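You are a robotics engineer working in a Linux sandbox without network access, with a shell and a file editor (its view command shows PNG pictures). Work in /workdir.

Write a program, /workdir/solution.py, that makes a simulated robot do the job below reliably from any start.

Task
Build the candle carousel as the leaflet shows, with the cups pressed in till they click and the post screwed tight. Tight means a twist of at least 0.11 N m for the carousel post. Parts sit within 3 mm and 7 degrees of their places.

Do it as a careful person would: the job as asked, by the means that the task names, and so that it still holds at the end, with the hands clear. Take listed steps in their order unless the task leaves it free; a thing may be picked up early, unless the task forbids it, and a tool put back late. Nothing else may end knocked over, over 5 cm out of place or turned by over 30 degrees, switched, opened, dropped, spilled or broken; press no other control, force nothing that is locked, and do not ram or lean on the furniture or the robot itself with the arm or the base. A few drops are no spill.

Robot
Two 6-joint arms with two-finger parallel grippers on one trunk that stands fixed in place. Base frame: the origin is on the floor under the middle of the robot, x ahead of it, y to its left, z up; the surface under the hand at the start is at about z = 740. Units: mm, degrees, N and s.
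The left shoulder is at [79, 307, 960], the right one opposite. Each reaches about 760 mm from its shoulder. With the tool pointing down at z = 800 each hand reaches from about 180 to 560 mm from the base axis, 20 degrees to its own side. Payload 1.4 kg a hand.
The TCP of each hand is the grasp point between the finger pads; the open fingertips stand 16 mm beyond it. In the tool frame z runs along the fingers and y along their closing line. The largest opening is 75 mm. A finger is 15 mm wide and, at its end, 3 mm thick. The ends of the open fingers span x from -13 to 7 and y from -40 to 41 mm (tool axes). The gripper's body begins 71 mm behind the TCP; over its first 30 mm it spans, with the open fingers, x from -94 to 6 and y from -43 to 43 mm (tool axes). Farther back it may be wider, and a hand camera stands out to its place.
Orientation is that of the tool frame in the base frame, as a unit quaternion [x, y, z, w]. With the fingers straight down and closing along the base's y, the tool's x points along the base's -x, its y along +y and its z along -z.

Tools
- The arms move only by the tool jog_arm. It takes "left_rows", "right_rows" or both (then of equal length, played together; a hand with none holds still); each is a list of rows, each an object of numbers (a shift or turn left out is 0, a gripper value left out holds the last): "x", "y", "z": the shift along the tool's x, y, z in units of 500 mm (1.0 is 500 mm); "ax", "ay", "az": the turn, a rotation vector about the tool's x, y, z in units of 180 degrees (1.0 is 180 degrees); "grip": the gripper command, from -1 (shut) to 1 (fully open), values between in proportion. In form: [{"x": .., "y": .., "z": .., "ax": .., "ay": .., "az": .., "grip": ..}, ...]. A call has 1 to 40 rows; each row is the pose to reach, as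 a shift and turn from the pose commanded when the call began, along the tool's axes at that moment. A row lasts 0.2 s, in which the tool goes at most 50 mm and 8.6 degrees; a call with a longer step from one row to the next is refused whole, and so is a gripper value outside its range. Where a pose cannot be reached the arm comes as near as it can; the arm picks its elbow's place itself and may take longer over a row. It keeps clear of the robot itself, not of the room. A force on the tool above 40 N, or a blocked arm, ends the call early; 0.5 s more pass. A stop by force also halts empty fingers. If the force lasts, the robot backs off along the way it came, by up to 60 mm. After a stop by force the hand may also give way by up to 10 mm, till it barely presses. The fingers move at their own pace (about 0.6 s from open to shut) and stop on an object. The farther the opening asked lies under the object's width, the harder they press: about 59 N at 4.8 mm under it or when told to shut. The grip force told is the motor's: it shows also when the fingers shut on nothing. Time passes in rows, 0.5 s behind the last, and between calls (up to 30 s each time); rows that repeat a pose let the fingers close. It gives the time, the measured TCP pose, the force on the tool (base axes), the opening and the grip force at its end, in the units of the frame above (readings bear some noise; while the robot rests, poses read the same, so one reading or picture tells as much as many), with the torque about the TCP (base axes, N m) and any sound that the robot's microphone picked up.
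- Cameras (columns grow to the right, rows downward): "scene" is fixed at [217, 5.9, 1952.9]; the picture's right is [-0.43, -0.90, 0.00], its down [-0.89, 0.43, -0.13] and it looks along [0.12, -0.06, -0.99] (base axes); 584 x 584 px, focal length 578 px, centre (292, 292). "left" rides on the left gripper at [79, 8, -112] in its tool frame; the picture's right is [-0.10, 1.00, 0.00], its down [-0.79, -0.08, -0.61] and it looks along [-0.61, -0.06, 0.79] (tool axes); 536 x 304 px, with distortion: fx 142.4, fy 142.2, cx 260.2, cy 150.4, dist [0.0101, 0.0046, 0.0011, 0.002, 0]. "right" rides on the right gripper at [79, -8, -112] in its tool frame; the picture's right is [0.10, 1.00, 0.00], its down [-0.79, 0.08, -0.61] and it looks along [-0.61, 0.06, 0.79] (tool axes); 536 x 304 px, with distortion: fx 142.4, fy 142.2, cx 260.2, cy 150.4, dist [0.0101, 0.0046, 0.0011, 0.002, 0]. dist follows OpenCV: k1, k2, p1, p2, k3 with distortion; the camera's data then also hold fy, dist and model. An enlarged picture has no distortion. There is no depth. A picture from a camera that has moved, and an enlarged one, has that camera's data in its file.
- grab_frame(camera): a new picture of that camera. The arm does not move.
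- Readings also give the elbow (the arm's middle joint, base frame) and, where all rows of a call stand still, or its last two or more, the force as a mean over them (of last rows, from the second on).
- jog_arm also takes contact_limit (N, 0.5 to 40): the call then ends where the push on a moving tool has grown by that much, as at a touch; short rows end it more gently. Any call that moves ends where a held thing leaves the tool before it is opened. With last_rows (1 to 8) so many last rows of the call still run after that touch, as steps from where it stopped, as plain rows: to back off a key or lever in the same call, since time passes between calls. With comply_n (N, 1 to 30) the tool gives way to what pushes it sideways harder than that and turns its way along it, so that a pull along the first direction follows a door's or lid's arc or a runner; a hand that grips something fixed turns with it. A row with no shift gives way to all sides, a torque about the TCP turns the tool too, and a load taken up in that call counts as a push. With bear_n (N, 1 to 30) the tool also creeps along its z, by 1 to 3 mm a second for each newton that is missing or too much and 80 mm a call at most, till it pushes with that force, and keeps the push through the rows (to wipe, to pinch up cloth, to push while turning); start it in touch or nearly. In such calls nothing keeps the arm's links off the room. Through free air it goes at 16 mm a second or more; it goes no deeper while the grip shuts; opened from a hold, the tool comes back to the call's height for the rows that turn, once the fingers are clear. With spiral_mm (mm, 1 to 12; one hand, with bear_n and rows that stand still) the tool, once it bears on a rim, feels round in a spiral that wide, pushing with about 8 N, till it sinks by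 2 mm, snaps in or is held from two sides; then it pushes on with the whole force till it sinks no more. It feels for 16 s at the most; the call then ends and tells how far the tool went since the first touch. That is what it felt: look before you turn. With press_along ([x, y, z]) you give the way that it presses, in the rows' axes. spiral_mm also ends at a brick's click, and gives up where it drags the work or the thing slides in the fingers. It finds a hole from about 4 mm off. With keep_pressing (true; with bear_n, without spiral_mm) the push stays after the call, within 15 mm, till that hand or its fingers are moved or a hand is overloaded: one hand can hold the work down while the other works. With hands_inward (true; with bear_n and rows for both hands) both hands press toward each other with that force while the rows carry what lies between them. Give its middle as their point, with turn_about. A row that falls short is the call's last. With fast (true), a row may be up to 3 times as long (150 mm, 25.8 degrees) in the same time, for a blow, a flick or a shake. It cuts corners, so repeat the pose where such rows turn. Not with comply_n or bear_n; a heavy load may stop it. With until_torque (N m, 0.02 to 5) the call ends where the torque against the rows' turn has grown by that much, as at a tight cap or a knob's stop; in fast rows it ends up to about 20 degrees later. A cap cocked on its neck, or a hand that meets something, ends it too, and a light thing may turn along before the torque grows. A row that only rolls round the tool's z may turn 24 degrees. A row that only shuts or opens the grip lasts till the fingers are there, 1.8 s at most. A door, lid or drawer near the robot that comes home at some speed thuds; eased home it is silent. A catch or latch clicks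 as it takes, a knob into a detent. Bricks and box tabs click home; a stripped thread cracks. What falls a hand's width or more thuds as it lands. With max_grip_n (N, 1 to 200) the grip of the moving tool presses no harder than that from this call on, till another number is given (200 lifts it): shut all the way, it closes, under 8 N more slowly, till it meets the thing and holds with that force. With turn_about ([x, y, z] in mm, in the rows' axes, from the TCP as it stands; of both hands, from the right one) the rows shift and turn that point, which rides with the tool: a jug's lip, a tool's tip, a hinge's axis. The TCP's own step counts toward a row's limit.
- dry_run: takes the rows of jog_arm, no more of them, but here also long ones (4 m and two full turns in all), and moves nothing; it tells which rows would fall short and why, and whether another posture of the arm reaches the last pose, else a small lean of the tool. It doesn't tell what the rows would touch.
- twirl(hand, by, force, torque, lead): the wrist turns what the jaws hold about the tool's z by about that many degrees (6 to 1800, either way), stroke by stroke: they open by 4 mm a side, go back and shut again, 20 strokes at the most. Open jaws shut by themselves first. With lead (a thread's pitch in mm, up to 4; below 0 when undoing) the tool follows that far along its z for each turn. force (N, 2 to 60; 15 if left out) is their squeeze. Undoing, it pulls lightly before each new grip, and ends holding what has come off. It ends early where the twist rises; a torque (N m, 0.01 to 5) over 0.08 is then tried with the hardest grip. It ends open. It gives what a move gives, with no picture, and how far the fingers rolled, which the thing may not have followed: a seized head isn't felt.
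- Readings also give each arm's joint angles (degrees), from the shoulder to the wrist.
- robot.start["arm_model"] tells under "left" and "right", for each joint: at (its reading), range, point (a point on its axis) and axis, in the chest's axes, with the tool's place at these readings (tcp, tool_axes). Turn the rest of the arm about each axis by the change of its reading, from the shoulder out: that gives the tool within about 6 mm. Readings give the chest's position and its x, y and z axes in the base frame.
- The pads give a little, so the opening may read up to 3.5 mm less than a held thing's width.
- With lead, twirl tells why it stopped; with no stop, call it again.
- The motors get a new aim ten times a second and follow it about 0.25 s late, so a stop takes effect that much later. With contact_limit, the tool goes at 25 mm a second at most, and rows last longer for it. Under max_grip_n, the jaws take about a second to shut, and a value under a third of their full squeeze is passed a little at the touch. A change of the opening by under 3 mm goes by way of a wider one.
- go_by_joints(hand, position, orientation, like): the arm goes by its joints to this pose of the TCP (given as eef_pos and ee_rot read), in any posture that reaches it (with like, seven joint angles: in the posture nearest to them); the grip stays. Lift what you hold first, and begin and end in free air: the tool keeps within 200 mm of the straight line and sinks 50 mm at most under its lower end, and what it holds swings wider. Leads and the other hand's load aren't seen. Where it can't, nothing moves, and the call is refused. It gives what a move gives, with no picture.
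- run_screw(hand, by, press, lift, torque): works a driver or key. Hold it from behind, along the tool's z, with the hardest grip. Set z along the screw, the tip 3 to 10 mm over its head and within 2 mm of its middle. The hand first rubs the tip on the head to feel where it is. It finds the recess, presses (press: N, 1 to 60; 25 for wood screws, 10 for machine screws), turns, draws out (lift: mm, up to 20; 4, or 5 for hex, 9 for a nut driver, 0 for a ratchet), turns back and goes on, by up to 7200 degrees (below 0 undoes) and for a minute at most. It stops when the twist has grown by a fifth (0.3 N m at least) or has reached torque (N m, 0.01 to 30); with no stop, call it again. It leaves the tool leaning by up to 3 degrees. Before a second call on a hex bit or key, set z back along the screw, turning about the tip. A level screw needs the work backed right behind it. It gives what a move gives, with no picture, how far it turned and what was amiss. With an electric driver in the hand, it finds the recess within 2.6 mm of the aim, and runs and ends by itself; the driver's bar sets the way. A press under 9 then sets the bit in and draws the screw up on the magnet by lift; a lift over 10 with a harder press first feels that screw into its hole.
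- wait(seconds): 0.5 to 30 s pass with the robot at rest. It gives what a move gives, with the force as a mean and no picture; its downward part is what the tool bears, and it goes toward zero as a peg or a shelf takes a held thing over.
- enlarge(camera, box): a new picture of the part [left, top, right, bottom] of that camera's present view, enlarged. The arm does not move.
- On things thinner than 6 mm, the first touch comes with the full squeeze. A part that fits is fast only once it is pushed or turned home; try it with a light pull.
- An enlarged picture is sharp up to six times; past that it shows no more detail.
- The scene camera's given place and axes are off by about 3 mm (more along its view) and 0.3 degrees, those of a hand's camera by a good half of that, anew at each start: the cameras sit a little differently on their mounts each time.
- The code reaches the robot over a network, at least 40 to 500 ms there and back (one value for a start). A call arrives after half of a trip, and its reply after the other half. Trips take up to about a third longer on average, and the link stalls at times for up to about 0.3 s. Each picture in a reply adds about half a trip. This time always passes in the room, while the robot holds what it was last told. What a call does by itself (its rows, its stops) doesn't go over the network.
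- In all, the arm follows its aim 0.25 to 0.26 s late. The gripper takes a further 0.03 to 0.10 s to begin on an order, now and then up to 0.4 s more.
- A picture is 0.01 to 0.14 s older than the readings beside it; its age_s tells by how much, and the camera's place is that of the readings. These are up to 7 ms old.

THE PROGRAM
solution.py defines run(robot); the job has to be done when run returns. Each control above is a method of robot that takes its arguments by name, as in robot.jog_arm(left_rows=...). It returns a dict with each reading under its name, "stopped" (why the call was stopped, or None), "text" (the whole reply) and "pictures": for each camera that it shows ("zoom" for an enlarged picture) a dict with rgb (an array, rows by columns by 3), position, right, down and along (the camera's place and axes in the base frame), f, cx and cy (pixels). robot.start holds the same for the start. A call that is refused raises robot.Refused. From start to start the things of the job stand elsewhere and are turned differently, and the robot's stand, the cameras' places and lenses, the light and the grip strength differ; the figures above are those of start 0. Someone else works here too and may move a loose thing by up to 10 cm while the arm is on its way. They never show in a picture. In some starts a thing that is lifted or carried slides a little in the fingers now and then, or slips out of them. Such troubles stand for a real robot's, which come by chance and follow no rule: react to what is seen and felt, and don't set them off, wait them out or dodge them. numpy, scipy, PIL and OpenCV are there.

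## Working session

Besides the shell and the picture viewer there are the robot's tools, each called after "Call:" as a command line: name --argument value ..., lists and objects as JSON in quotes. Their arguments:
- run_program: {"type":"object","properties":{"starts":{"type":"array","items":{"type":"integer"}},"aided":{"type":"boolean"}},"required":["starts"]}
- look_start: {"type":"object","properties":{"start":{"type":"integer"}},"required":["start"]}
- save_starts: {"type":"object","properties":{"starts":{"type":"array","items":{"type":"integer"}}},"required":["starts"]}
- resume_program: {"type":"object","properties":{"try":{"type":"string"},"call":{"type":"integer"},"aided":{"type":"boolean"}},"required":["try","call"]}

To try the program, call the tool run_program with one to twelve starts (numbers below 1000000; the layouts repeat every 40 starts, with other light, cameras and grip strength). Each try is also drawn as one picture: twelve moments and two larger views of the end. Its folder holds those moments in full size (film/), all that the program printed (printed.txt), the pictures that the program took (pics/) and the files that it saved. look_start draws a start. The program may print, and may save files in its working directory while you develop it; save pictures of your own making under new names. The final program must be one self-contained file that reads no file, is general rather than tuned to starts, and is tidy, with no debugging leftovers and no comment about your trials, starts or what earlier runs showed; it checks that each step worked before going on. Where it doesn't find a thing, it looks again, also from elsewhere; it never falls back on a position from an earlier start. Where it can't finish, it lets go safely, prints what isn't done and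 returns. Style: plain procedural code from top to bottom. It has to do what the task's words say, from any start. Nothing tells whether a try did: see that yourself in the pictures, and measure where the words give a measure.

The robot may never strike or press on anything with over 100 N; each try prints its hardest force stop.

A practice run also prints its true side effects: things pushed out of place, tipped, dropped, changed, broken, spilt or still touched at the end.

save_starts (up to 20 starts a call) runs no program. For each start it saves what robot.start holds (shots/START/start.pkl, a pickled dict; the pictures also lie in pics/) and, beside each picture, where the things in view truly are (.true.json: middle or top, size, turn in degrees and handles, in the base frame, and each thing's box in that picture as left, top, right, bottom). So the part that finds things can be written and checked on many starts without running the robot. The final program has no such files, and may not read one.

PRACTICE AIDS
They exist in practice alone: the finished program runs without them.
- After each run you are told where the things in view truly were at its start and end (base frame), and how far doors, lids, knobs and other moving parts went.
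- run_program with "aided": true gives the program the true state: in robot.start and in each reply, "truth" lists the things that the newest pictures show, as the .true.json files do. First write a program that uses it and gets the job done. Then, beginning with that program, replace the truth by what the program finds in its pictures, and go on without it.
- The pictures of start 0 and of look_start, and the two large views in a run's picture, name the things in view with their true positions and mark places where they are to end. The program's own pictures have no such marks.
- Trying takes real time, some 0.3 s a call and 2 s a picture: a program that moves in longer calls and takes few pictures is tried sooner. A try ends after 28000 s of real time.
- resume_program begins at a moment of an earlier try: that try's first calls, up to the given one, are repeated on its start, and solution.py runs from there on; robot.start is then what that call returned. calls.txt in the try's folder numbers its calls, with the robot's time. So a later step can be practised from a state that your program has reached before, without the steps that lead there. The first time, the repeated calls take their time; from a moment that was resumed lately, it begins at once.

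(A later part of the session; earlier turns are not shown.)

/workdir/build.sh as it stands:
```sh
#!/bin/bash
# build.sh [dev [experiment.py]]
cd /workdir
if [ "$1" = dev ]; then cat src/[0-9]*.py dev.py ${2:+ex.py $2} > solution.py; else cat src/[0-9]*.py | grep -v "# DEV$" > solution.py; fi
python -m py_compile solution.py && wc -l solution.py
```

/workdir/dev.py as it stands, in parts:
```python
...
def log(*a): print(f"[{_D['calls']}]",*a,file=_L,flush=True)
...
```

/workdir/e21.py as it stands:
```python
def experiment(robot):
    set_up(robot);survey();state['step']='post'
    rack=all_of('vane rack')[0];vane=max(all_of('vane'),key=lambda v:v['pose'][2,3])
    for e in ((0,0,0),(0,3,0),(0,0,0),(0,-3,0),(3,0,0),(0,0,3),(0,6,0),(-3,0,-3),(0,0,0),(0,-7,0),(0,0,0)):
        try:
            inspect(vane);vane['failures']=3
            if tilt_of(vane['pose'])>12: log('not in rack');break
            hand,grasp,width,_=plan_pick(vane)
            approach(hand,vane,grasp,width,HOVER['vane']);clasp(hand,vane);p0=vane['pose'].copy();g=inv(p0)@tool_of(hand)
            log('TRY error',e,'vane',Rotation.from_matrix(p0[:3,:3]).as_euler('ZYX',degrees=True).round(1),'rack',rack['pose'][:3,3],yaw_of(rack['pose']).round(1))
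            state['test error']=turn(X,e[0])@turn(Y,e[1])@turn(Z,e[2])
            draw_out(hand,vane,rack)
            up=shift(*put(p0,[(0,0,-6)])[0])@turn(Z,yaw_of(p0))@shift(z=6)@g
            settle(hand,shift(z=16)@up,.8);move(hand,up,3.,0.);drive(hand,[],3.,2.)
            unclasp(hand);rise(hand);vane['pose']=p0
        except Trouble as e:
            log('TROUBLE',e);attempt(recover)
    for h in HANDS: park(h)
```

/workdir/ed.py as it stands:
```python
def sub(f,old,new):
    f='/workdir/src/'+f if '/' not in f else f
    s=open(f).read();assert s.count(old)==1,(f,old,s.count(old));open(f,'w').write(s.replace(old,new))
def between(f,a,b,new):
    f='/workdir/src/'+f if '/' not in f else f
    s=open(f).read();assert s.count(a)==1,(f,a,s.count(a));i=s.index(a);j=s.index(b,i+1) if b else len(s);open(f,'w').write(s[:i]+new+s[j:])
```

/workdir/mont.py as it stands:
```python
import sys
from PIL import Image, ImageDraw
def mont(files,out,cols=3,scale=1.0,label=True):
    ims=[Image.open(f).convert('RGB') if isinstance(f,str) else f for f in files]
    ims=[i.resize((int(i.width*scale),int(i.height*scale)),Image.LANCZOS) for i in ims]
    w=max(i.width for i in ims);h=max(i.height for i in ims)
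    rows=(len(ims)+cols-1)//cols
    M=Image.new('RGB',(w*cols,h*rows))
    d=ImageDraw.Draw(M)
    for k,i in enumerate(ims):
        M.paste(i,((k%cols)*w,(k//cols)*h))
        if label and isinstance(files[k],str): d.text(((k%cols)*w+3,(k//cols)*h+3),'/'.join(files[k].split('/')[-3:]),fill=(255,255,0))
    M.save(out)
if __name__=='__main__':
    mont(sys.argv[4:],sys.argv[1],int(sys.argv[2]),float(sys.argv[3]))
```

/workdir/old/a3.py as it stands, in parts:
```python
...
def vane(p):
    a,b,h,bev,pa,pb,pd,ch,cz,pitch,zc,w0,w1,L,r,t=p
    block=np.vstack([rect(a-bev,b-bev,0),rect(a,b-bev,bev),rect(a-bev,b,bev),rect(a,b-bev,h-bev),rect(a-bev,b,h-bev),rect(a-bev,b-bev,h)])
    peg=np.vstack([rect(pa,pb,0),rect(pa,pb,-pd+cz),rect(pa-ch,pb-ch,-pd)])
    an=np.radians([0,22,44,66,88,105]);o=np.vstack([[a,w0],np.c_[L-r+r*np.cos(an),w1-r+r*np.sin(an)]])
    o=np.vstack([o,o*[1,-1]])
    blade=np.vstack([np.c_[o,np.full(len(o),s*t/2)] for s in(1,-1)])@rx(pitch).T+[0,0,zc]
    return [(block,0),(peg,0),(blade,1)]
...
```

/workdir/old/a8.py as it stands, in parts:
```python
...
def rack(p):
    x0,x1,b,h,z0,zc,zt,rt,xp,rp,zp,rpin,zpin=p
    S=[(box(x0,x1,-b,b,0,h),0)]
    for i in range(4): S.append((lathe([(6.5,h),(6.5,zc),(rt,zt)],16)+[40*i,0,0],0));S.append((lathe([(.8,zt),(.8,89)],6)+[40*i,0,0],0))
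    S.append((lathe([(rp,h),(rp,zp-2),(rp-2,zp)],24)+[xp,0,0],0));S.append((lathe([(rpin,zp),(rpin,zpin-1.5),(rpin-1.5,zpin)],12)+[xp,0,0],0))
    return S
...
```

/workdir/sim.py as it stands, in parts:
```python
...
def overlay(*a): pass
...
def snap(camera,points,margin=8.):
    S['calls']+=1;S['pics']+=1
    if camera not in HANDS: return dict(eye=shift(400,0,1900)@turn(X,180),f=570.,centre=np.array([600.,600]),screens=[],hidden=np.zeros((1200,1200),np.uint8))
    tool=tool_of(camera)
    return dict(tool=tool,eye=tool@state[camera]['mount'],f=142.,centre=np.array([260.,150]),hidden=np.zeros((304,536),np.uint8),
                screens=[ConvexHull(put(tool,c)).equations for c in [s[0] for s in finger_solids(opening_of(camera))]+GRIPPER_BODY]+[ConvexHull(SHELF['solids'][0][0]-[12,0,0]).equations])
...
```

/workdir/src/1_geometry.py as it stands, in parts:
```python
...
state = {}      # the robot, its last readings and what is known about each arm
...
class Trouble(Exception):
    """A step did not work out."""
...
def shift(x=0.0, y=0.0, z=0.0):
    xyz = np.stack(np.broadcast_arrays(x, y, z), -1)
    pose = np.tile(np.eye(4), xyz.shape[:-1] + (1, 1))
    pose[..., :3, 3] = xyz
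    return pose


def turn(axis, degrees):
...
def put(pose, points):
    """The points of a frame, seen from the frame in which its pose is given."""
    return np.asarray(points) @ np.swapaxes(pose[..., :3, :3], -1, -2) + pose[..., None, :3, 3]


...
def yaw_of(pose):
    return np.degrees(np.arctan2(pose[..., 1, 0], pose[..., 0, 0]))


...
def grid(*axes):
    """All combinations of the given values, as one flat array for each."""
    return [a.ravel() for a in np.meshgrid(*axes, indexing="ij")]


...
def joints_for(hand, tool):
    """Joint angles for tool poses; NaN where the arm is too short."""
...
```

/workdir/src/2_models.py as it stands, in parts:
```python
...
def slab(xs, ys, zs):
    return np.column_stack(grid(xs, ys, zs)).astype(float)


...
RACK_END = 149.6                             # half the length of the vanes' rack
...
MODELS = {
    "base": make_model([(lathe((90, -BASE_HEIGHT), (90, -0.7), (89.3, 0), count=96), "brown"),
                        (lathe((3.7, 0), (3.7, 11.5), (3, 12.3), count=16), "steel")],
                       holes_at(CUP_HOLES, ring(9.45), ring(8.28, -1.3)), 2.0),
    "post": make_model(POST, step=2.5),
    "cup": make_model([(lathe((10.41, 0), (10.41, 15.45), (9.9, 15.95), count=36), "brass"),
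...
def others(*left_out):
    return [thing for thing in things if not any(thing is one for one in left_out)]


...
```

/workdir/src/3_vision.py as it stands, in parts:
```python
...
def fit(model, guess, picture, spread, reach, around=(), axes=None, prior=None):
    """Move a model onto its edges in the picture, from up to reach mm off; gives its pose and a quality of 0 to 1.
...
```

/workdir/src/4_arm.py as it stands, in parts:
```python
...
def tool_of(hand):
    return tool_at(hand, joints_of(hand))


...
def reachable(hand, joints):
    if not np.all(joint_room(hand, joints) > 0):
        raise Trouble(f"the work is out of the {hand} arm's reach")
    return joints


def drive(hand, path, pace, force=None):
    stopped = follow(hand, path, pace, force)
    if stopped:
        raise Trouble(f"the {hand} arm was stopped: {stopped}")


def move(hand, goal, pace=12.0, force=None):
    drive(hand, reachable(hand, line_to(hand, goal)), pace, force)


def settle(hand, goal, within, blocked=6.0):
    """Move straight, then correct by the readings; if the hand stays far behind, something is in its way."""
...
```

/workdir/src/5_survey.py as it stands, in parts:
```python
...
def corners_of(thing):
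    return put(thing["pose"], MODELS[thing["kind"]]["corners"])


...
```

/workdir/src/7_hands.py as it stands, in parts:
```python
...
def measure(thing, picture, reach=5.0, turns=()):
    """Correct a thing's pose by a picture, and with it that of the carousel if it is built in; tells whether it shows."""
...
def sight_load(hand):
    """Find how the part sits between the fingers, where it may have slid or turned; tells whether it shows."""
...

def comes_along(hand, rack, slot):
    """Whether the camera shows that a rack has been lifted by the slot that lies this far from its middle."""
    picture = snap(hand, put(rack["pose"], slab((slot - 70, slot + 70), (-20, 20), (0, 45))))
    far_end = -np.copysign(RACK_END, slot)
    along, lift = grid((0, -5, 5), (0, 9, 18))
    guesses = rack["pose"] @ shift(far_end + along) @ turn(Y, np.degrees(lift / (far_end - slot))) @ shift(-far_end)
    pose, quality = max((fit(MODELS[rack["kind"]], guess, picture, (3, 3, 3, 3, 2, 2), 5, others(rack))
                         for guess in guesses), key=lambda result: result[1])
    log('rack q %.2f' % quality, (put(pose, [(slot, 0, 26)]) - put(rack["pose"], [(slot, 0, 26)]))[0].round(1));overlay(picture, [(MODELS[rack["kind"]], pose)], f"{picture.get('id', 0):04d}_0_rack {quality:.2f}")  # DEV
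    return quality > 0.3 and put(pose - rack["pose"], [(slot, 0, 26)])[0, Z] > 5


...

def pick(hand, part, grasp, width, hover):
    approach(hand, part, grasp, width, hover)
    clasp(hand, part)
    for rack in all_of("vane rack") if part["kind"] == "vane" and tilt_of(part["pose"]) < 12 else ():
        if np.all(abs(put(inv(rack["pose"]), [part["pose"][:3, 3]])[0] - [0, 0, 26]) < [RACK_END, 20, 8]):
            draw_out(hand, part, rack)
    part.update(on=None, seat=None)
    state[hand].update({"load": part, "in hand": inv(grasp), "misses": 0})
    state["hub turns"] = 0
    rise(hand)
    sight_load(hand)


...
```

Call:
run_program --starts '[0,4,6,16,2]'

```text
start 0: the program ran to its end; ended at 325 s after 167 calls; force stops 0; side effects: none; picture: runs/038_start0/film.png
truly, at the start (base frame, mm): carousel base middle [369.0, -172.0, 756.0], turned 15.0 degrees; small red candle middle [451.0, 220.0, 788.0], turned -109.0 degrees; small red candle middle [438.0, 182.0, 788.0], turned -109.0 degrees; small red candle middle [425.0, 145.0, 788.0], turned -109.0 degrees; small red candle middle [413.0, 107.0, 788.0], turned -109.0 degrees; rotor hub middle [326.0, -535.0, 762.0], turned -116.0 degrees; rotor vane middle [504.0, -337.0, 770.0], turned 0.0 degrees; rotor vane middle [423.0, -615.0, 750.0], turned 62.0 degrees; rotor vane middle [554.0, -455.0, 750.0], turned -167.0 degrees; rotor vane middle [611.0, -288.0, 750.0], turned 26.0 degrees; rotor vane middle [366.0, -365.0, 750.0], turned 78.0 degrees; rotor vane middle [573.0, -609.0, 750.0], turned -29.0 degrees; candle cup middle [284.0, 120.0, 754.0], turned -8.0 degrees; candle cup middle [606.0, -103.0, 754.0], turned -114.0 degrees; candle cup middle [645.0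, 92.0, 754.0], turned 111.0 degrees; candle cup middle [589.0, -170.0, 754.0], turned 166.0 degrees
truly, at the end (base frame, mm): carousel base middle [369.0, -172.0, 756.0], turned 15.0 degrees; small red candle middle [451.0, 220.0, 788.0], turned -109.0 degrees; small red candle middle [438.0, 182.0, 788.0], turned -109.0 degrees; small red candle middle [425.0, 145.0, 788.0], turned -109.0 degrees; small red candle middle [413.0, 107.0, 788.0], turned -109.0 degrees; rotor hub middle [326.0, -535.0, 762.0], turned -116.0 degrees; rotor vane middle [500.0, -333.0, 761.0], turned -2.0 degrees; rotor vane middle [423.0, -615.0, 750.0], turned 62.0 degrees; rotor vane middle [554.0, -455.0, 750.0], turned -167.0 degrees; rotor vane middle [611.0, -288.0, 750.0], turned 26.0 degrees; rotor vane middle [366.0, -365.0, 750.0], turned 78.0 degrees; rotor vane middle [573.0, -609.0, 750.0], turned -29.0 degrees; candle cup middle [284.0, 120.0, 754.0], turned -8.0 degrees; candle cup middle [606.0, -103.0, 754.0], turned -114.0 degrees; candle cup middle [645.0, 92.0, 754.0], turned 111.0 degrees; candle cup middle [589.0, -170.0, 754.0], turned 166.0 degrees

start 4: the program ran to its end; ended at 155 s after 66 calls; force stops 0; side effects: none; picture: runs/038_start4/film.png
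truly, at the start (base frame, mm): carousel base middle [407.0, -97.0, 756.0], turned -149.0 degrees; small red candle middle [443.0, 262.0, 788.0], turned -102.0 degrees; small red candle middle [435.0, 223.0, 788.0], turned -102.0 degrees; small red candle middle [427.0, 184.0, 788.0], turned -102.0 degrees; small red candle middle [419.0, 145.0, 788.0], turned -102.0 degrees; rotor hub middle [258.0, -343.0, 762.0], turned -159.0 degrees; rotor vane middle [290.0, -470.0, 750.0], turned -137.0 degrees; rotor vane middle [203.0, -10.0, 750.0], turned 106.0 degrees; rotor vane middle [479.0, -313.0, 750.0], turned 160.0 degrees; rotor vane middle [377.0, -630.0, 750.0], turned -94.0 degrees; rotor vane middle [481.0, -424.0, 750.0], turned 77.0 degrees; rotor vane middle [404.0, -541.0, 770.0], turned -3.0 degrees; candle cup middle [275.0, 188.0, 754.0], turned 147.0 degrees; candle cup middle [523.0, 263.0, 754.0], turned -32.0 degrees; candle cup middle [432.0, 396.0, 754.0], turned -126.0 degrees; candle cup middle [242.0, -214.0, 754.0], turned 119.0 degrees
truly, at the end (base frame, mm): carousel base middle [407.0, -97.0, 756.0], turned -149.0 degrees; small red candle middle [443.0, 262.0, 788.0], turned -102.0 degrees; small red candle middle [435.0, 223.0, 788.0], turned -102.0 degrees; small red candle middle [427.0, 184.0, 788.0], turned -102.0 degrees; small red candle middle [419.0, 145.0, 788.0], turned -102.0 degrees; rotor hub middle [258.0, -343.0, 762.0], turned -159.0 degrees; rotor vane middle [290.0, -470.0, 750.0], turned -137.0 degrees; rotor vane middle [203.0, -10.0, 750.0], turned 106.0 degrees; rotor vane middle [479.0, -313.0, 750.0], turned 160.0 degrees; rotor vane middle [377.0, -630.0, 750.0], turned -94.0 degrees; rotor vane middle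 [481.0, -424.0, 750.0], turned 77.0 degrees; rotor vane middle [404.0, -541.0, 770.0], turned -3.0 degrees; candle cup middle [275.0, 188.0, 754.0], turned 147.0 degrees; candle cup middle [523.0, 263.0, 754.0], turned -32.0 degrees; candle cup middle [432.0, 396.0, 754.0], turned -126.0 degrees; candle cup middle [242.0, -214.0, 754.0], turned 119.0 degrees

start 6: the program ran to its end; ended at 647 s after 334 calls; force stops 0; side effects: none; picture: runs/038_start6/film.png
truly, at the start (base frame, mm): carousel base middle [405.0, -140.0, 756.0], turned -51.0 degrees; small red candle middle [554.0, 213.0, 788.0], turned -91.0 degrees; small red candle middle [553.0, 173.0, 788.0], turned -91.0 degrees; small red candle middle [552.0, 133.0, 788.0], turned -91.0 degrees; small red candle middle [551.0, 93.0, 788.0], turned -91.0 degrees; rotor hub middle [336.0, -355.0, 762.0], turned -89.0 degrees; rotor vane middle [453.0, -325.0, 770.0], turned 0.0 degrees; rotor vane middle [522.0, -398.0, 750.0], turned 40.0 degrees; rotor vane middle [525.0, -487.0, 750.0], turned 144.0 degrees; rotor vane middle [343.0, -580.0, 750.0], turned 122.0 degrees; rotor vane middle [274.0, -462.0, 750.0], turned -9.0 degrees; rotor vane middle [500.0, -629.0, 750.0], turned -3.0 degrees; candle cup middle [253.0, 279.0, 754.0], turned 117.0 degrees; candle cup middle [443.0, 266.0, 754.0], turned -100.0 degrees; candle cup middle [382.0, 289.0, 754.0], turned -165.0 degrees; candle cup middle [240.0, 42.0, 754.0], turned -89.0 degrees
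truly, at the end (base frame, mm): carousel base middle [405.0, -140.0, 756.0], turned -51.0 degrees; small red candle middle [554.0, 213.0, 788.0], turned -91.0 degrees; small red candle middle [553.0, 173.0, 788.0], turned -91.0 degrees; small red candle middle [552.0, 133.0, 788.0], turned -91.0 degrees; small red candle middle [551.0, 93.0, 788.0], turned -91.0 degrees; rotor hub middle [336.0, -355.0, 762.0], turned -89.0 degrees; rotor vane middle [442.0, -324.0, 770.0], turned -2.0 degrees; rotor vane middle [522.0, -398.0, 750.0], turned 40.0 degrees; rotor vane middle [525.0, -487.0, 750.0], turned 144.0 degrees; rotor vane middle [343.0, -580.0, 750.0], turned 122.0 degrees; rotor vane middle [274.0, -462.0, 750.0], turned -9.0 degrees; rotor vane middle [500.0, -629.0, 750.0], turned -3.0 degrees; candle cup middle [253.0, 279.0, 754.0], turned 117.0 degrees; candle cup middle [443.0, 266.0, 754.0], turned -100.0 degrees; candle cup middle [382.0, 289.0, 754.0], turned -165.0 degrees; candle cup middle [240.0, 42.0, 754.0], turned -89.0 degrees

start 16: the program ran to its end; ended at 212 s after 94 calls; force stops 0; side effects: none; picture: runs/038_start16/film.png
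truly, at the start (base frame, mm): carousel base middle [358.0, 5.0, 756.0], turned 91.0 degrees; small red candle middle [427.0, 338.0, 788.0], turned -88.0 degrees; small red candle middle [429.0, 298.0, 788.0], turned -88.0 degrees; small red candle middle [430.0, 258.0, 788.0], turned -88.0 degrees; small red candle middle [431.0, 218.0, 788.0], turned -88.0 degrees; rotor hub middle [230.0, -296.0, 762.0], turned -93.0 degrees; rotor vane middle [253.0, -398.0, 750.0], turned -17.0 degrees; rotor vane middle [353.0, -555.0, 750.0], turned -153.0 degrees; rotor vane middle [408.0, -399.0, 750.0], turned -121.0 degrees; rotor vane middle [489.0, -394.0, 750.0], turned 48.0 degrees; rotor vane middle [509.0, -319.0, 750.0], turned -29.0 degrees; rotor vane middle [379.0, -466.0, 770.0], turned -4.0 degrees; candle cup middle [274.0, 242.0, 754.0], turned 135.0 degrees; candle cup middle [490.0, 78.0, 754.0], turned 32.0 degrees; candle cup middle [188.0, 193.0, 754.0], turned -176.0 degrees; candle cup middle [251.0, -155.0, 754.0], turned 53.0 degrees
truly, at the end (base frame, mm): carousel base middle [358.0, 5.0, 756.0], turned 91.0 degrees; small red candle middle [427.0, 338.0, 788.0], turned -88.0 degrees; small red candle middle [429.0, 298.0, 788.0], turned -88.0 degrees; small red candle middle [430.0, 258.0, 788.0], turned -88.0 degrees; small red candle middle [431.0, 218.0, 788.0], turned -88.0 degrees; rotor hub middle [230.0, -296.0, 762.0], turned -93.0 degrees; rotor vane middle [253.0, -398.0, 750.0], turned -17.0 degrees; rotor vane middle [353.0, -555.0, 750.0], turned -153.0 degrees; rotor vane middle [408.0, -399.0, 750.0], turned -121.0 degrees; rotor vane middle [489.0, -394.0, 750.0], turned 48.0 degrees; rotor vane middle [509.0, -319.0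, 750.0], turned -29.0 degrees; rotor vane middle [378.0, -459.0, 760.0], turned -9.0 degrees; candle cup middle [274.0, 242.0, 754.0], turned 135.0 degrees; candle cup middle [490.0, 78.0, 754.0], turned 32.0 degrees; candle cup middle [188.0, 193.0, 754.0], turned -176.0 degrees; candle cup middle [251.0, -155.0, 754.0], turned 53.0 degrees

start 2: the program ran to its end; ended at 229 s after 97 calls; force stops 0; side effects: none; picture: runs/038_start2/film.png
truly, at the start (base frame, mm): carousel base middle [533.0, -10.0, 756.0], turned 138.0 degrees; small red candle middle [570.0, 358.0, 788.0], turned -88.0 degrees; small red candle middle [571.0, 318.0, 788.0], turned -88.0 degrees; small red candle middle [573.0, 278.0, 788.0], turned -88.0 degrees; small red candle middle [574.0, 238.0, 788.0], turned -88.0 degrees; rotor hub middle [382.0, -216.0, 762.0], turned -94.0 degrees; rotor vane middle [612.0, -206.0, 750.0], turned 78.0 degrees; rotor vane middle [590.0, -409.0, 750.0], turned 87.0 degrees; rotor vane middle [362.0, -114.0, 750.0], turned -98.0 degrees; rotor vane middle [572.0, -328.0, 770.0], turned 6.0 degrees; rotor vane middle [427.0, -419.0, 750.0], turned 139.0 degrees; rotor vane middle [468.0, -305.0, 750.0], turned 76.0 degrees; candle cup middle [370.0, 196.0, 754.0], turned 149.0 degrees; candle cup middle [336.0, 302.0, 754.0], turned -107.0 degrees; candle cup middle [483.0, 331.0, 754.0], turned 146.0 degrees; candle cup middle [342.0, 407.0, 754.0], turned -126.0 degrees
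truly, at the end (base frame, mm): carousel base middle [533.0, -10.0, 756.0], turned 138.0 degrees; small red candle middle [570.0, 358.0, 788.0], turned -88.0 degrees; small red candle middle [571.0, 318.0, 788.0], turned -88.0 degrees; small red candle middle [573.0, 278.0, 788.0], turned -88.0 degrees; small red candle middle [574.0, 238.0, 788.0], turned -88.0 degrees; rotor hub middle [382.0, -216.0, 762.0], turned -94.0 degrees; rotor vane middle [612.0, -206.0, 750.0], turned 78.0 degrees; rotor vane middle [590.0, -409.0, 750.0], turned 87.0 degrees; rotor vane middle [362.0, -114.0, 750.0], turned -98.0 degrees; rotor vane middle [565.0, -325.0, 762.0], turned -19.0 degrees; rotor vane middle [427.0, -419.0, 750.0], turned 139.0 degrees; rotor vane middle [468.0, -305.0, 750.0], turned 76.0 degrees; candle cup middle [370.0, 196.0, 754.0], turned 149.0 degrees; candle cup middle [336.0, 302.0, 754.0], turned -107.0 degrees; candle cup middle [483.0, 331.0, 754.0], turned 146.0 degrees; candle cup middle [342.0, 407.0, 754.0], turned -126.0 degrees
```

```bash
cd /workdir; for s in 0 4 6 16 2; do echo == $s; grep -h "rack q\|TRY\|TROUBLE\|not in rack\|STOP" runs/038_start$s/dev.txt | cut -c1-150; done; python mont.py /tmp/m.png 4 0.7 runs/038_start*/ov/*_0_rack.png
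```

```text
== 0
[67] see vanerack q 0.80 at [ 464.1 -468.8  731.6] [89.4 -0.   0. ] d [-7.5  5.8 -0.5] rot 2.3
[76] TRY error (0, 0, 0) vane [-0.8  3.2 -0.1] rack [ 464.12 -468.83  731.61] 89.4
[77] see vanerack q 0.85 at [ 466.8 -469.3  739. ] [89.3  0.1 -0. ] d [ 2.7 -0.5  7.4] rot 0.2
[81] rack q 0.83 [-1.4 -0.3 -1.2]
[91] see vanerack q 0.70 at [ 466.6 -469.7  739. ] [90.4  0.  -0.1] d [-0.2 -0.4  0.1] rot 1.1
[101] TRY error (0, 3, 0) vane [-0.3  2.3 -0.1] rack [ 466.61 -469.65  739.04] 90.4
[102] see vanerack q 0.69 at [ 469.2 -468.3  736.8] [89.4  0.1  0. ] d [ 2.6  1.3 -2.2] rot 1.0
[106] rack q 0.68 [-0.2 -0.4  3.6]
[117] see vanerack q 0.72 at [ 467.1 -472.6  739.9] [89.7 -0.1 -0.1] d [-2.1 -4.2  3.1] rot 0.3
[125] TRY error (0, 0, 0) vane [-0.3  3.5 -1. ] rack [ 467.08 -472.57  739.87] 89.7
[126] see vanerack q 0.83 at [ 468.6 -468.9  742.2] [89.3 -0.   0. ] d [1.6 3.7 2.3] rot 0.4
[130] rack q 0.87 [-0.3  0.6  0.4]
[140] see vanerack q 0.73 at [ 465.5 -468.3  742.6] [90. -0.  0.] d [-3.1  0.6  0.4] rot 0.6
[150] TRY error (0, -3, 0) vane [ 0.7  3.8 -0.9] rack [ 465.49 -468.35  742.59] 90.0
[151] see vanerack q 0.84 at [ 466.7 -468.4  742. ] [89.9  0.1 -0. ] d [ 1.3 -0.  -0.6] rot 0.1
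[155] rack q 0.84 [-2.4 -0.6 -0.8]
[166] see vanerack q 0.64 at [ 463.5 -467.6  740. ] [90.6  0.1 -0.1] d [-3.2  0.8 -2. ] rot 0.7
[166] not in rack
== 4
[65] not in rack
== 6
[67] see vanerack q 0.76 at [ 416.8 -451.7  742.3] [89.6 -0.2  0. ] d [-0.1  0.8 -0.8] rot 1.1
[77] TRY error (0, 0, 0) vane [-0.7  3.2 -0.1] rack [ 416.81 -451.72  742.31] 89.6
[78] see vanerack q 0.65 at [ 416.6 -459.   742.6] [89.6  0.  -0. ] d [-0.2 -7.3  0.3] rot 0.2
[82] rack q 0.79 [-1.3  2.3  0.2]
[93] see vanerack q 0.79 at [ 416.  -451.7  742.9] [89.9 -0.1  0. ] d [-0.6  7.3  0.4] rot 0.3
[102] TRY error (0, 3, 0) vane [ 1.   5.1 -2.2] rack [ 415.95 -451.7   742.93] 89.9
[103] see vanerack q 0.84 at [ 419.2 -454.2  741.1] [89.5  0.   0.2] d [ 3.2 -2.5 -1.8] rot 0.4
[107] rack q 0.86 [-0.9 -0.   0.2]
[117] see vanerack q 0.77 at [ 415.2 -453.4  742.4] [89.6 -0.2  0. ] d [-4.   0.8  1.3] rot 0.3
[125] TRY error (0, 0, 0) vane [ 0.3  4.  -0.7] rack [ 415.22 -453.41  742.38] 89.6
[126] see vanerack q 0.85 at [ 420.5 -452.6  742. ] [89.4 -0.   0. ] d [ 5.2  0.8 -0.4] rot 0.3
[130] rack q 0.83 [-1.  -2.  -2.5]
[141] see vanerack q 0.75 at [ 415.9 -452.2  742.2] [89.5 -0.3  0. ] d [-4.6  0.4  0.2] rot 0.3
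[151] TRY error (0, -3, 0) vane [ 1.1  5.  -1.4] rack [ 415.91 -452.17  742.21] 89.5
[152] see vanerack q 0.82 at [ 421.  -457.4  740.9] [89.4  0.   0.1] d [ 5.  -5.3 -1.4] rot 0.3
[156] rack q 0.86 [-1.6  3.9 14.7]
[160] rack q 0.90 [-0.3  3.8 -0.2]
[169] see vanerack q 0.79 at [ 416.8 -451.5  742.7] [89.8 -0.2  0. ] d [-4.2  5.9  1.8] rot 0.4
[179] TRY error (3, 0, 0) vane [ 0.5  3.9 -0.7] rack [ 416.8  -451.54  742.66] 89.8
[180] see vanerack q 0.84 at [ 421.3 -452.6  741.6] [89.5 -0.   0. ] d [ 4.5 -1.  -1.1] rot 0.3
[184] rack q 0.88 [-1.7 -0.7 -0.4]
[195] see vanerack q 0.76 at [ 417.  -451.4  742. ] [89.8 -0.2  0. ] d [-4.3  1.2  0.5] rot 0.4
[204] TRY error (0, 0, 3) vane [-0.2  3.2 -0.1] rack [ 416.97 -451.38  742.04] 89.8
[205] see vanerack q 0.60 at [ 416.8 -456.   742.1] [90.2  0.   0. ] d [-0.2 -4.6  0.1] rot 0.5
[209] rack q 0.80 [-2.6  1.3  0.6]
[219] see vanerack q 0.79 at [ 416.4 -449.   742.7] [90.6 -0.2  0. ] d [-0.5  7.   0.6] rot 0.5
[229] TRY error (0, 6, 0) vane [ 1.   4.2 -0.6] rack [ 416.35 -448.99  742.71] 90.6
[230] see vanerack q 0.88 at [ 418.3 -451.   741.8] [90.5 -0.   0.1] d [ 1.9 -2.  -0.9] rot 0.2
[234] rack q 0.76 [ 1.4 -1.   0. ]
[243] see vanerack q 0.80 at [ 416.2 -450.4  742.4] [90.3 -0.2  0. ] d [-2.1  0.6  0.6] rot 0.3
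[251] TRY error (-3, 0, -3) vane [0.1 3.1 0.3] rack [ 416.16 -450.41  742.43] 90.3
[252] see vanerack q 0.55 at [ 416.  -454.6  741. ] [90.2  0.1 -0. ] d [-0.1 -4.2 -1.4] rot 0.3
[256] rack q 0.69 [-2.7  0.5 -6.3]
[267] see vanerack q 0.75 at [ 405.7 -448.4  741.5] [87.5 -0.3  0. ] d [-10.3   6.2   0.5] rot 2.8
[276] TROUBLE the fingers missed the vane
[282] see vanerack q 0.74 at [ 403.5 -450.1  742. ] [87.8 -0.3  0. ] d [-2.2 -1.6  0.5] rot 0.3
[290] TRY error (0, -7, 0) vane [-2.2  3.  -0.1] rack [ 403.51 -450.06  741.97] 87.8
[291] see vanerack q 0.58 at [ 402.  -455.2  742.2] [87.8  0.   0. ] d [-1.5 -5.2  0.2] rot 0.3
[295] rack q 0.66 [-1.5  2.4  7.7]
[299] rack q 0.64 [-1.6  4.1  3.5]
[309] see vanerack q 0.77 at [ 402.6 -448.4  742.7] [87.9 -0.2  0. ] d [0.6 6.8 0.5] rot 0.3
[317] TRY error (0, 0, 0) vane [-2.5  3.1 -0.3] rack [ 402.57 -448.43  742.69] 87.9
[318] see vanerack q 0.66 at [ 401.4 -451.4  737.1] [87.7  0.   0. ] d [-1.1 -2.9 -5.6] rot 0.3
[322] rack q 0.76 [-1.  -7.5  5.7]
[326] rack q 0.69 [ 0.5 -0.3  3.6]
== 16
[67] see vanerack q 0.82 at [ 360.4 -342.2  740.3] [86.8  0.5 -0.2] d [-0.8 -0.5  1.3] rot 1.3
[76] TRY error (0, 0, 0) vane [-3.2  3.6 -0.5] rack [ 360.36 -342.21  740.28] 86.8
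[77] see vanerack q 0.43 at [ 365.4 -341.4  739.9] [86.5 -0.   0. ] d [ 5.   0.8 -0.4] rot 0.6
[81] rack q 0.56 [ 3.   1.5 -9.3]
[92] see vanerack q 0.71 at [ 360.8 -339.6  741.9] [86.1  0.1  0. ] d [0.4 2.6 1.6] rot 0.8
[93] not in rack
== 2
[67] see vanerack q 0.85 at [ 545.9 -306.7  737.2] [97.4  0.1  0.1] d [ 1.   2.2 -2.4] rot 2.1
[77] TRY error (0, 0, 0) vane [ 7.4  3.6 -0.2] rack [ 545.9  -306.75  737.2 ] 97.4
[78] see vanerack q 1.00 at [ 543.3 -308.2  739.2] [97.4  0.1 -0.1] d [-2.5 -1.4  2. ] rot 0.2
[82] rack q 0.91 [-2.   0.4  0.3]
[95] see vanerack q 0.99 at [ 542.3 -305.6  740. ] [97.2  0.   0. ] d [-1.1  2.6  0.8] rot 0.3
[96] not in rack
```

View /tmp/m.png

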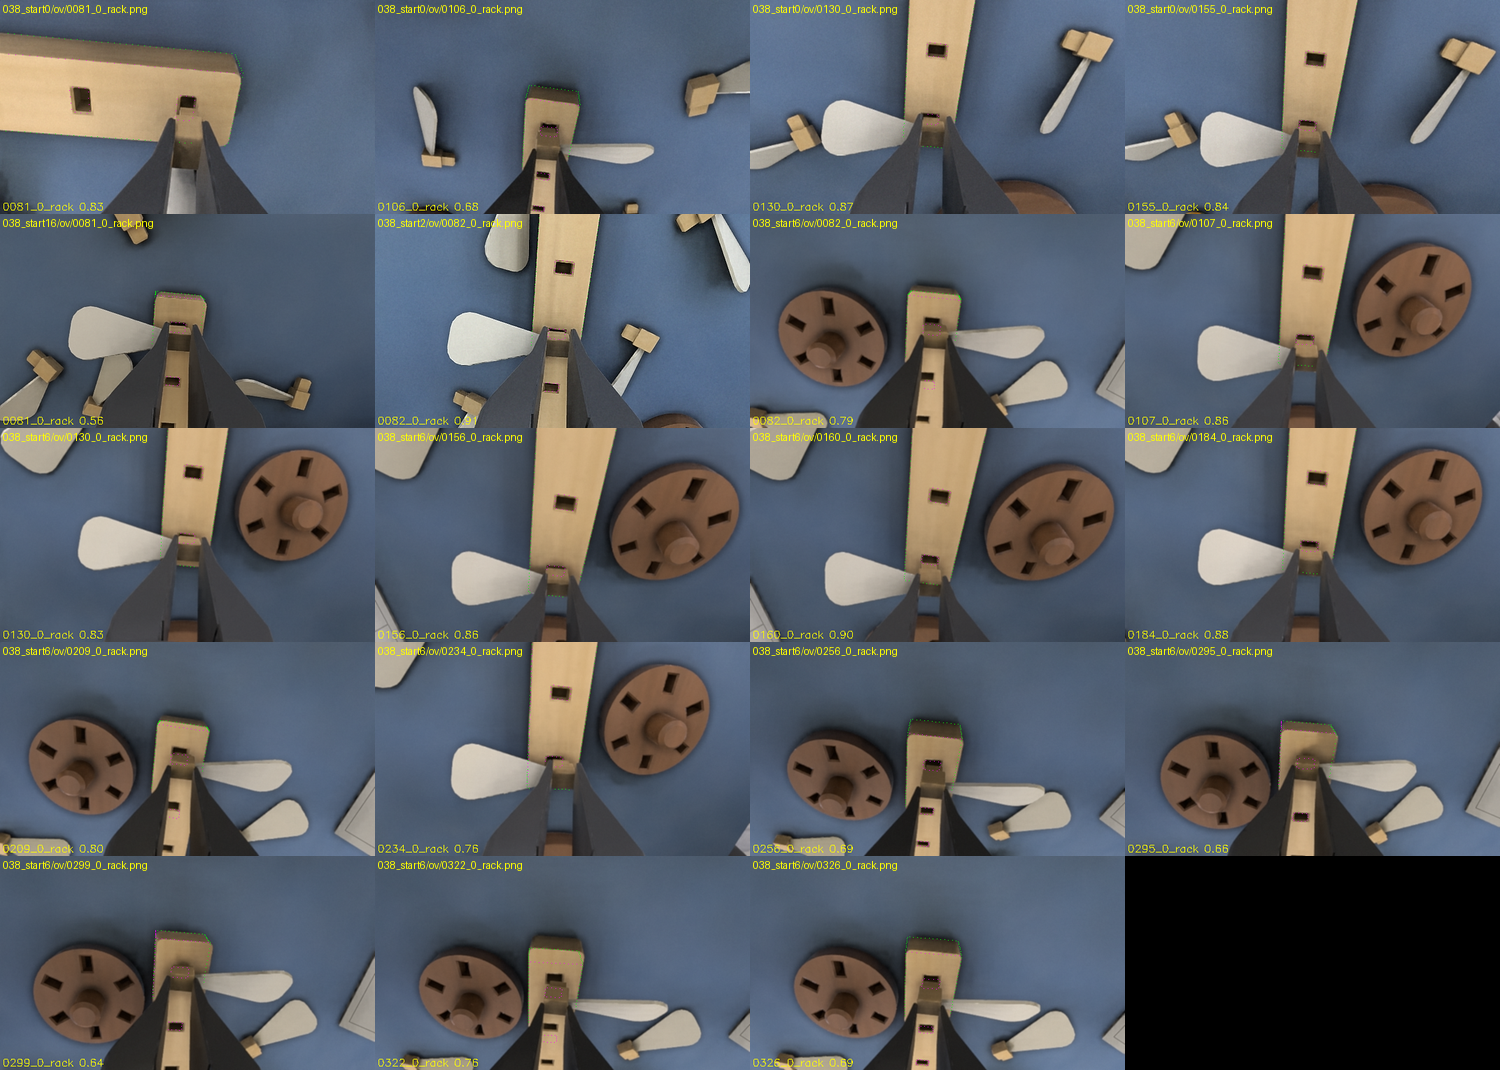

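```bash
cd /workdir && cat > /tmp/p.py <<'EOF'
exec(open('/workdir/ed.py').read())
between('7_hands.py','def comes_along(','def pick(','''def comes_along(hand, rack, slot, aside):
    """Whether the camera shows that a rack has been lifted and taken aside by the slot this far from its middle."""
    picture = snap(hand, put(rack["pose"], slab((slot - 70, slot + 70), (-20, 30), (0, 45))))
    far_end = -np.copysign(RACK_END, slot)
    along, share = grid((0, -5, 5), (0, 0.5, 1))
    swing = np.degrees(share * aside / (slot - far_end))
    guesses = rack["pose"] @ shift(far_end + along) @ turn(Z, swing) @ turn(Y, -1.4 * swing) @ shift(-far_end)
    pose, quality = max((fit(MODELS[rack["kind"]], guess, picture, (3, 3, 3, 3, 2, 2), 5, others(rack))
                         for guess in guesses), key=lambda result: result[1])
    log('rack q %.2f' % quality, (put(inv(rack["pose"]) @ pose, [(slot, 0, 26)]) - [slot, 0, 26])[0].round(1));overlay(picture, [(MODELS[rack["kind"]], pose)], f"{picture.get('id', 0):04d}_0_rack {quality:.2f}")  # DEV
    return quality > 0.3 and put(inv(rack["pose"]) @ pose, [(slot, 0, 26)])[0, Y] > aside / 2


def draw_out(hand, vane, rack):
    """Ease a vane out of its slot with a wobble; drawn straight, it may jam there and take the rack along."""
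    grasp, peg = inv(vane["pose"]) @ tool_of(hand), put(vane["pose"], [(0, 0, -6)])[0]
    upright, slot = shift(*peg) @ turn(Z, yaw_of(vane["pose"])), put(inv(rack["pose"]), [peg])[0, X]
    upright = upright @ state.pop("test error", np.eye(4))  # DEV
    start, phase, aside = upright @ shift(z=6) @ grasp, np.linspace(0, 1, 33)[1:], 13
    measure(rack, snap(hand, corners_of(rack), 18), 15)
    move(hand, start, 3.0)
    for wobble in (2.5, 4, 5.5):
        roll, pitch, yaw = wobble * np.sin(2 * np.pi * np.outer((3, 4, 5), phase))
        poses = shift(z=13 * phase) @ upright @ turn(X, roll) @ turn(Y, pitch) @ turn(Z, yaw) @ shift(z=6)
        drive(hand, reachable(hand, joints_for(hand, poses @ grasp)), 6.0)
        move(hand, shift(z=20) @ start, 4.0)
        move(hand, shift(*aside * rack["pose"][:2, Y], 20) @ start, 4.0)
        vane["pose"] = tool_of(hand) @ inv(grasp)
        if not comes_along(hand, rack, slot, aside):
            return
        move(hand, shift(z=20) @ start, 4.0)
        move(hand, start, 3.0)
    vane.update(pose=tool_of(hand) @ inv(grasp), unsure=True)
    raise Trouble("a vane sticks in its rack")


''')
sub('/workdir/e21.py',"((0,0,0),(0,3,0),(0,0,0),(0,-3,0),(3,0,0),(0,0,3),(0,6,0),(-3,0,-3),(0,0,0),(0,-7,0),(0,0,0))","((0,-7,0),(0,0,0),(0,-5,0),(0,-8,0),(0,0,0),(0,-7,0),(0,-6,0),(0,0,0))")
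sub('/workdir/e21.py',"settle(hand,shift(z=16)@up,.8);","settle(hand,shift(z=19)@up,.8);state[hand].update({'load':vane,'in hand':inv(g),'misses':0});sight_load(hand);measure(rack,snap(hand,corners_of(rack),10));k=np.round((put(inv(rack['pose']),[p0[:3,3]])[0,0]+125)/50);up=rack['pose']@shift(50*k-125,0,25.6)@turn(Z,180*np.round((yaw_of(inv(rack['pose'])@p0)-90)/180)+90)@inv(state[hand]['in hand']) if 0 else up;settle(hand,shift(z=15)@up,.6);")
EOF
python /tmp/p.py; ./build.sh dev e21.py; grep -n "vane" runs/038_start4/dev.txt | cut -c1-170 | head -40
```

```text
2321 solution.py
36:[50] recognise vane rack pic 46 [ 382. -344.  765.] q 0.58 (array([ 381.1, -385.3,  759.6]), array([89., -1.,  0.])) t103
37:[50] recognise vane rack pic 43 [ 370. -420.  765.] q 0.92 (array([ 376.8, -408.9,  749.4]), array([89., -1., -0.])) t103
38:[50] recognise vane rack pic 44 [ 371. -338.  765.] q 0.93 (array([ 376.2, -409.5,  752. ]), array([88.,  1., -0.])) t104
39:[50] recognise vane rack pic 47 [ 382. -305.  765.] q 0.50 (array([ 380.6, -385.1,  758.2]), array([88., -2.,  0.])) t104
56:[50] recognise vane pic 40 [874. 257. 755.] q 0.10 (array([963.9, 283.7, 754.2]), array([-172.,   10.,   10.])) t107
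57:[50] recognise vane pic 46 [ 126. -339.  755.] q 0.00  t108
58:[50] recognise vane pic 49 [ 480. -408.  755.] q 0.93 (array([ 484. , -421. ,  752.1]), array([ 79.,  -5., -76.])) t108
59:[50] recognise vane pic 50 [ 471. -311.  755.] q 0.94 (array([ 480.2, -310.9,  751.6]), array([162.,  -5., -76.])) t108
60:[50] recognise vane pic 44 [185.   1. 755.] q 0.94 (array([194. , -11.8, 754.5]), array([107.,  -3., -75.])) t108
61:[50] recognise vane pic 39 [600.  61. 755.] q 0.35 (array([604.1,  12.2, 748.7]), array([104.,   9., 140.])) t109
62:[50] recognise vane pic 47 [ 125. -282.  755.] q 0.00  t110
63:[50] recognise vane pic 43 [ 284. -475.  755.] q 0.95 (array([ 291. , -466.7,  745.8]), array([-138.,   -6.,  -75.])) t110
64:[50] recognise vane pic 39 [786. 264. 755.] q 0.54 (array([807.4, 242.8, 746. ]), array([ 80., -10., -80.])) t111
65:[50] recognise vane pic 46 [ 479. -384.  755.] q 0.75 (array([ 505.8, -400.1,  749.8]), array([166.,   8.,  14.])) t113
66:[50] recognise vane pic 43 [ 382. -631.  755.] q 0.90 (array([ 381.9, -625.1,  744.5]), array([-93.,  -4., -75.])) t113
67:[50] recognise vane pic 36 [ 473. -373.  755.] q 1.00 (array([ 478.3, -408.8,  743.6]), array([ 80.,  -7., -73.])) t113
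68:[50] recognise vane pic 43 [ 431. -546.  755.] q 0.86 (array([ 412.3, -540.7,  757.9]), array([ 1.,  2., -0.])) t114
69:[50] recognise vane pic 39 [449.   4. 755.] q 0.21 (array([419.2,  11.4, 767.1]), array([131., -22., -35.])) t116
70:[50] recognise vane pic 43 [ 441. -303.  755.] q 0.88 (array([ 473.2, -303.6,  749.7]), array([163.,  -4., -75.])) t116
71:[50] recognise vane pic 36 [ 463. -290.  755.] q 0.84 (array([ 478.4, -302.8,  743.7]), array([154., -11., -68.])) t118
72:[50] recognise vane pic 43 [ 462. -421.  755.] q 0.86 (array([ 478.6, -414.7,  746.2]), array([ 78.,  -2., -76.])) t119
73:[50] recognise vane pic 36 [317. -45. 755.] q 0.20 (array([342.9, -81.4, 752.2]), array([-81.,   7., 144.])) t121
74:[50] recognise vane pic 36 [562.  53. 755.] q 0.71 (array([581.8,  34.4, 749.4]), array([-153.,    7.,  146.])) t123
97:[63] THING vane rack [ 376.8 -408.9  749.4] [89. -1. -0.]  
103:[63] THING vane [ 480.2 -310.9  751.6] [162.  -5. -76.]  
104:[63] THING vane [ 484.  -421.   752.1] [ 79.  -5. -76.]  
105:[63] THING vane [ 291.  -466.7  745.8] [-138.   -6.  -75.]  
106:[63] THING vane [194.  -11.8 754.5] [107.  -3. -75.]  
107:[63] THING vane [ 381.9 -625.1  744.5] [-93.  -4. -75.]  
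108:[63] THING vane [ 505.8 -400.1  749.8] [166.   8.  14.]  
116:[65] recognise vane pic 65 [194. -12. 754.] q 0.91 (array([196.2,  -7.2, 750.8]), array([107.,  -4., -75.])) t186
```

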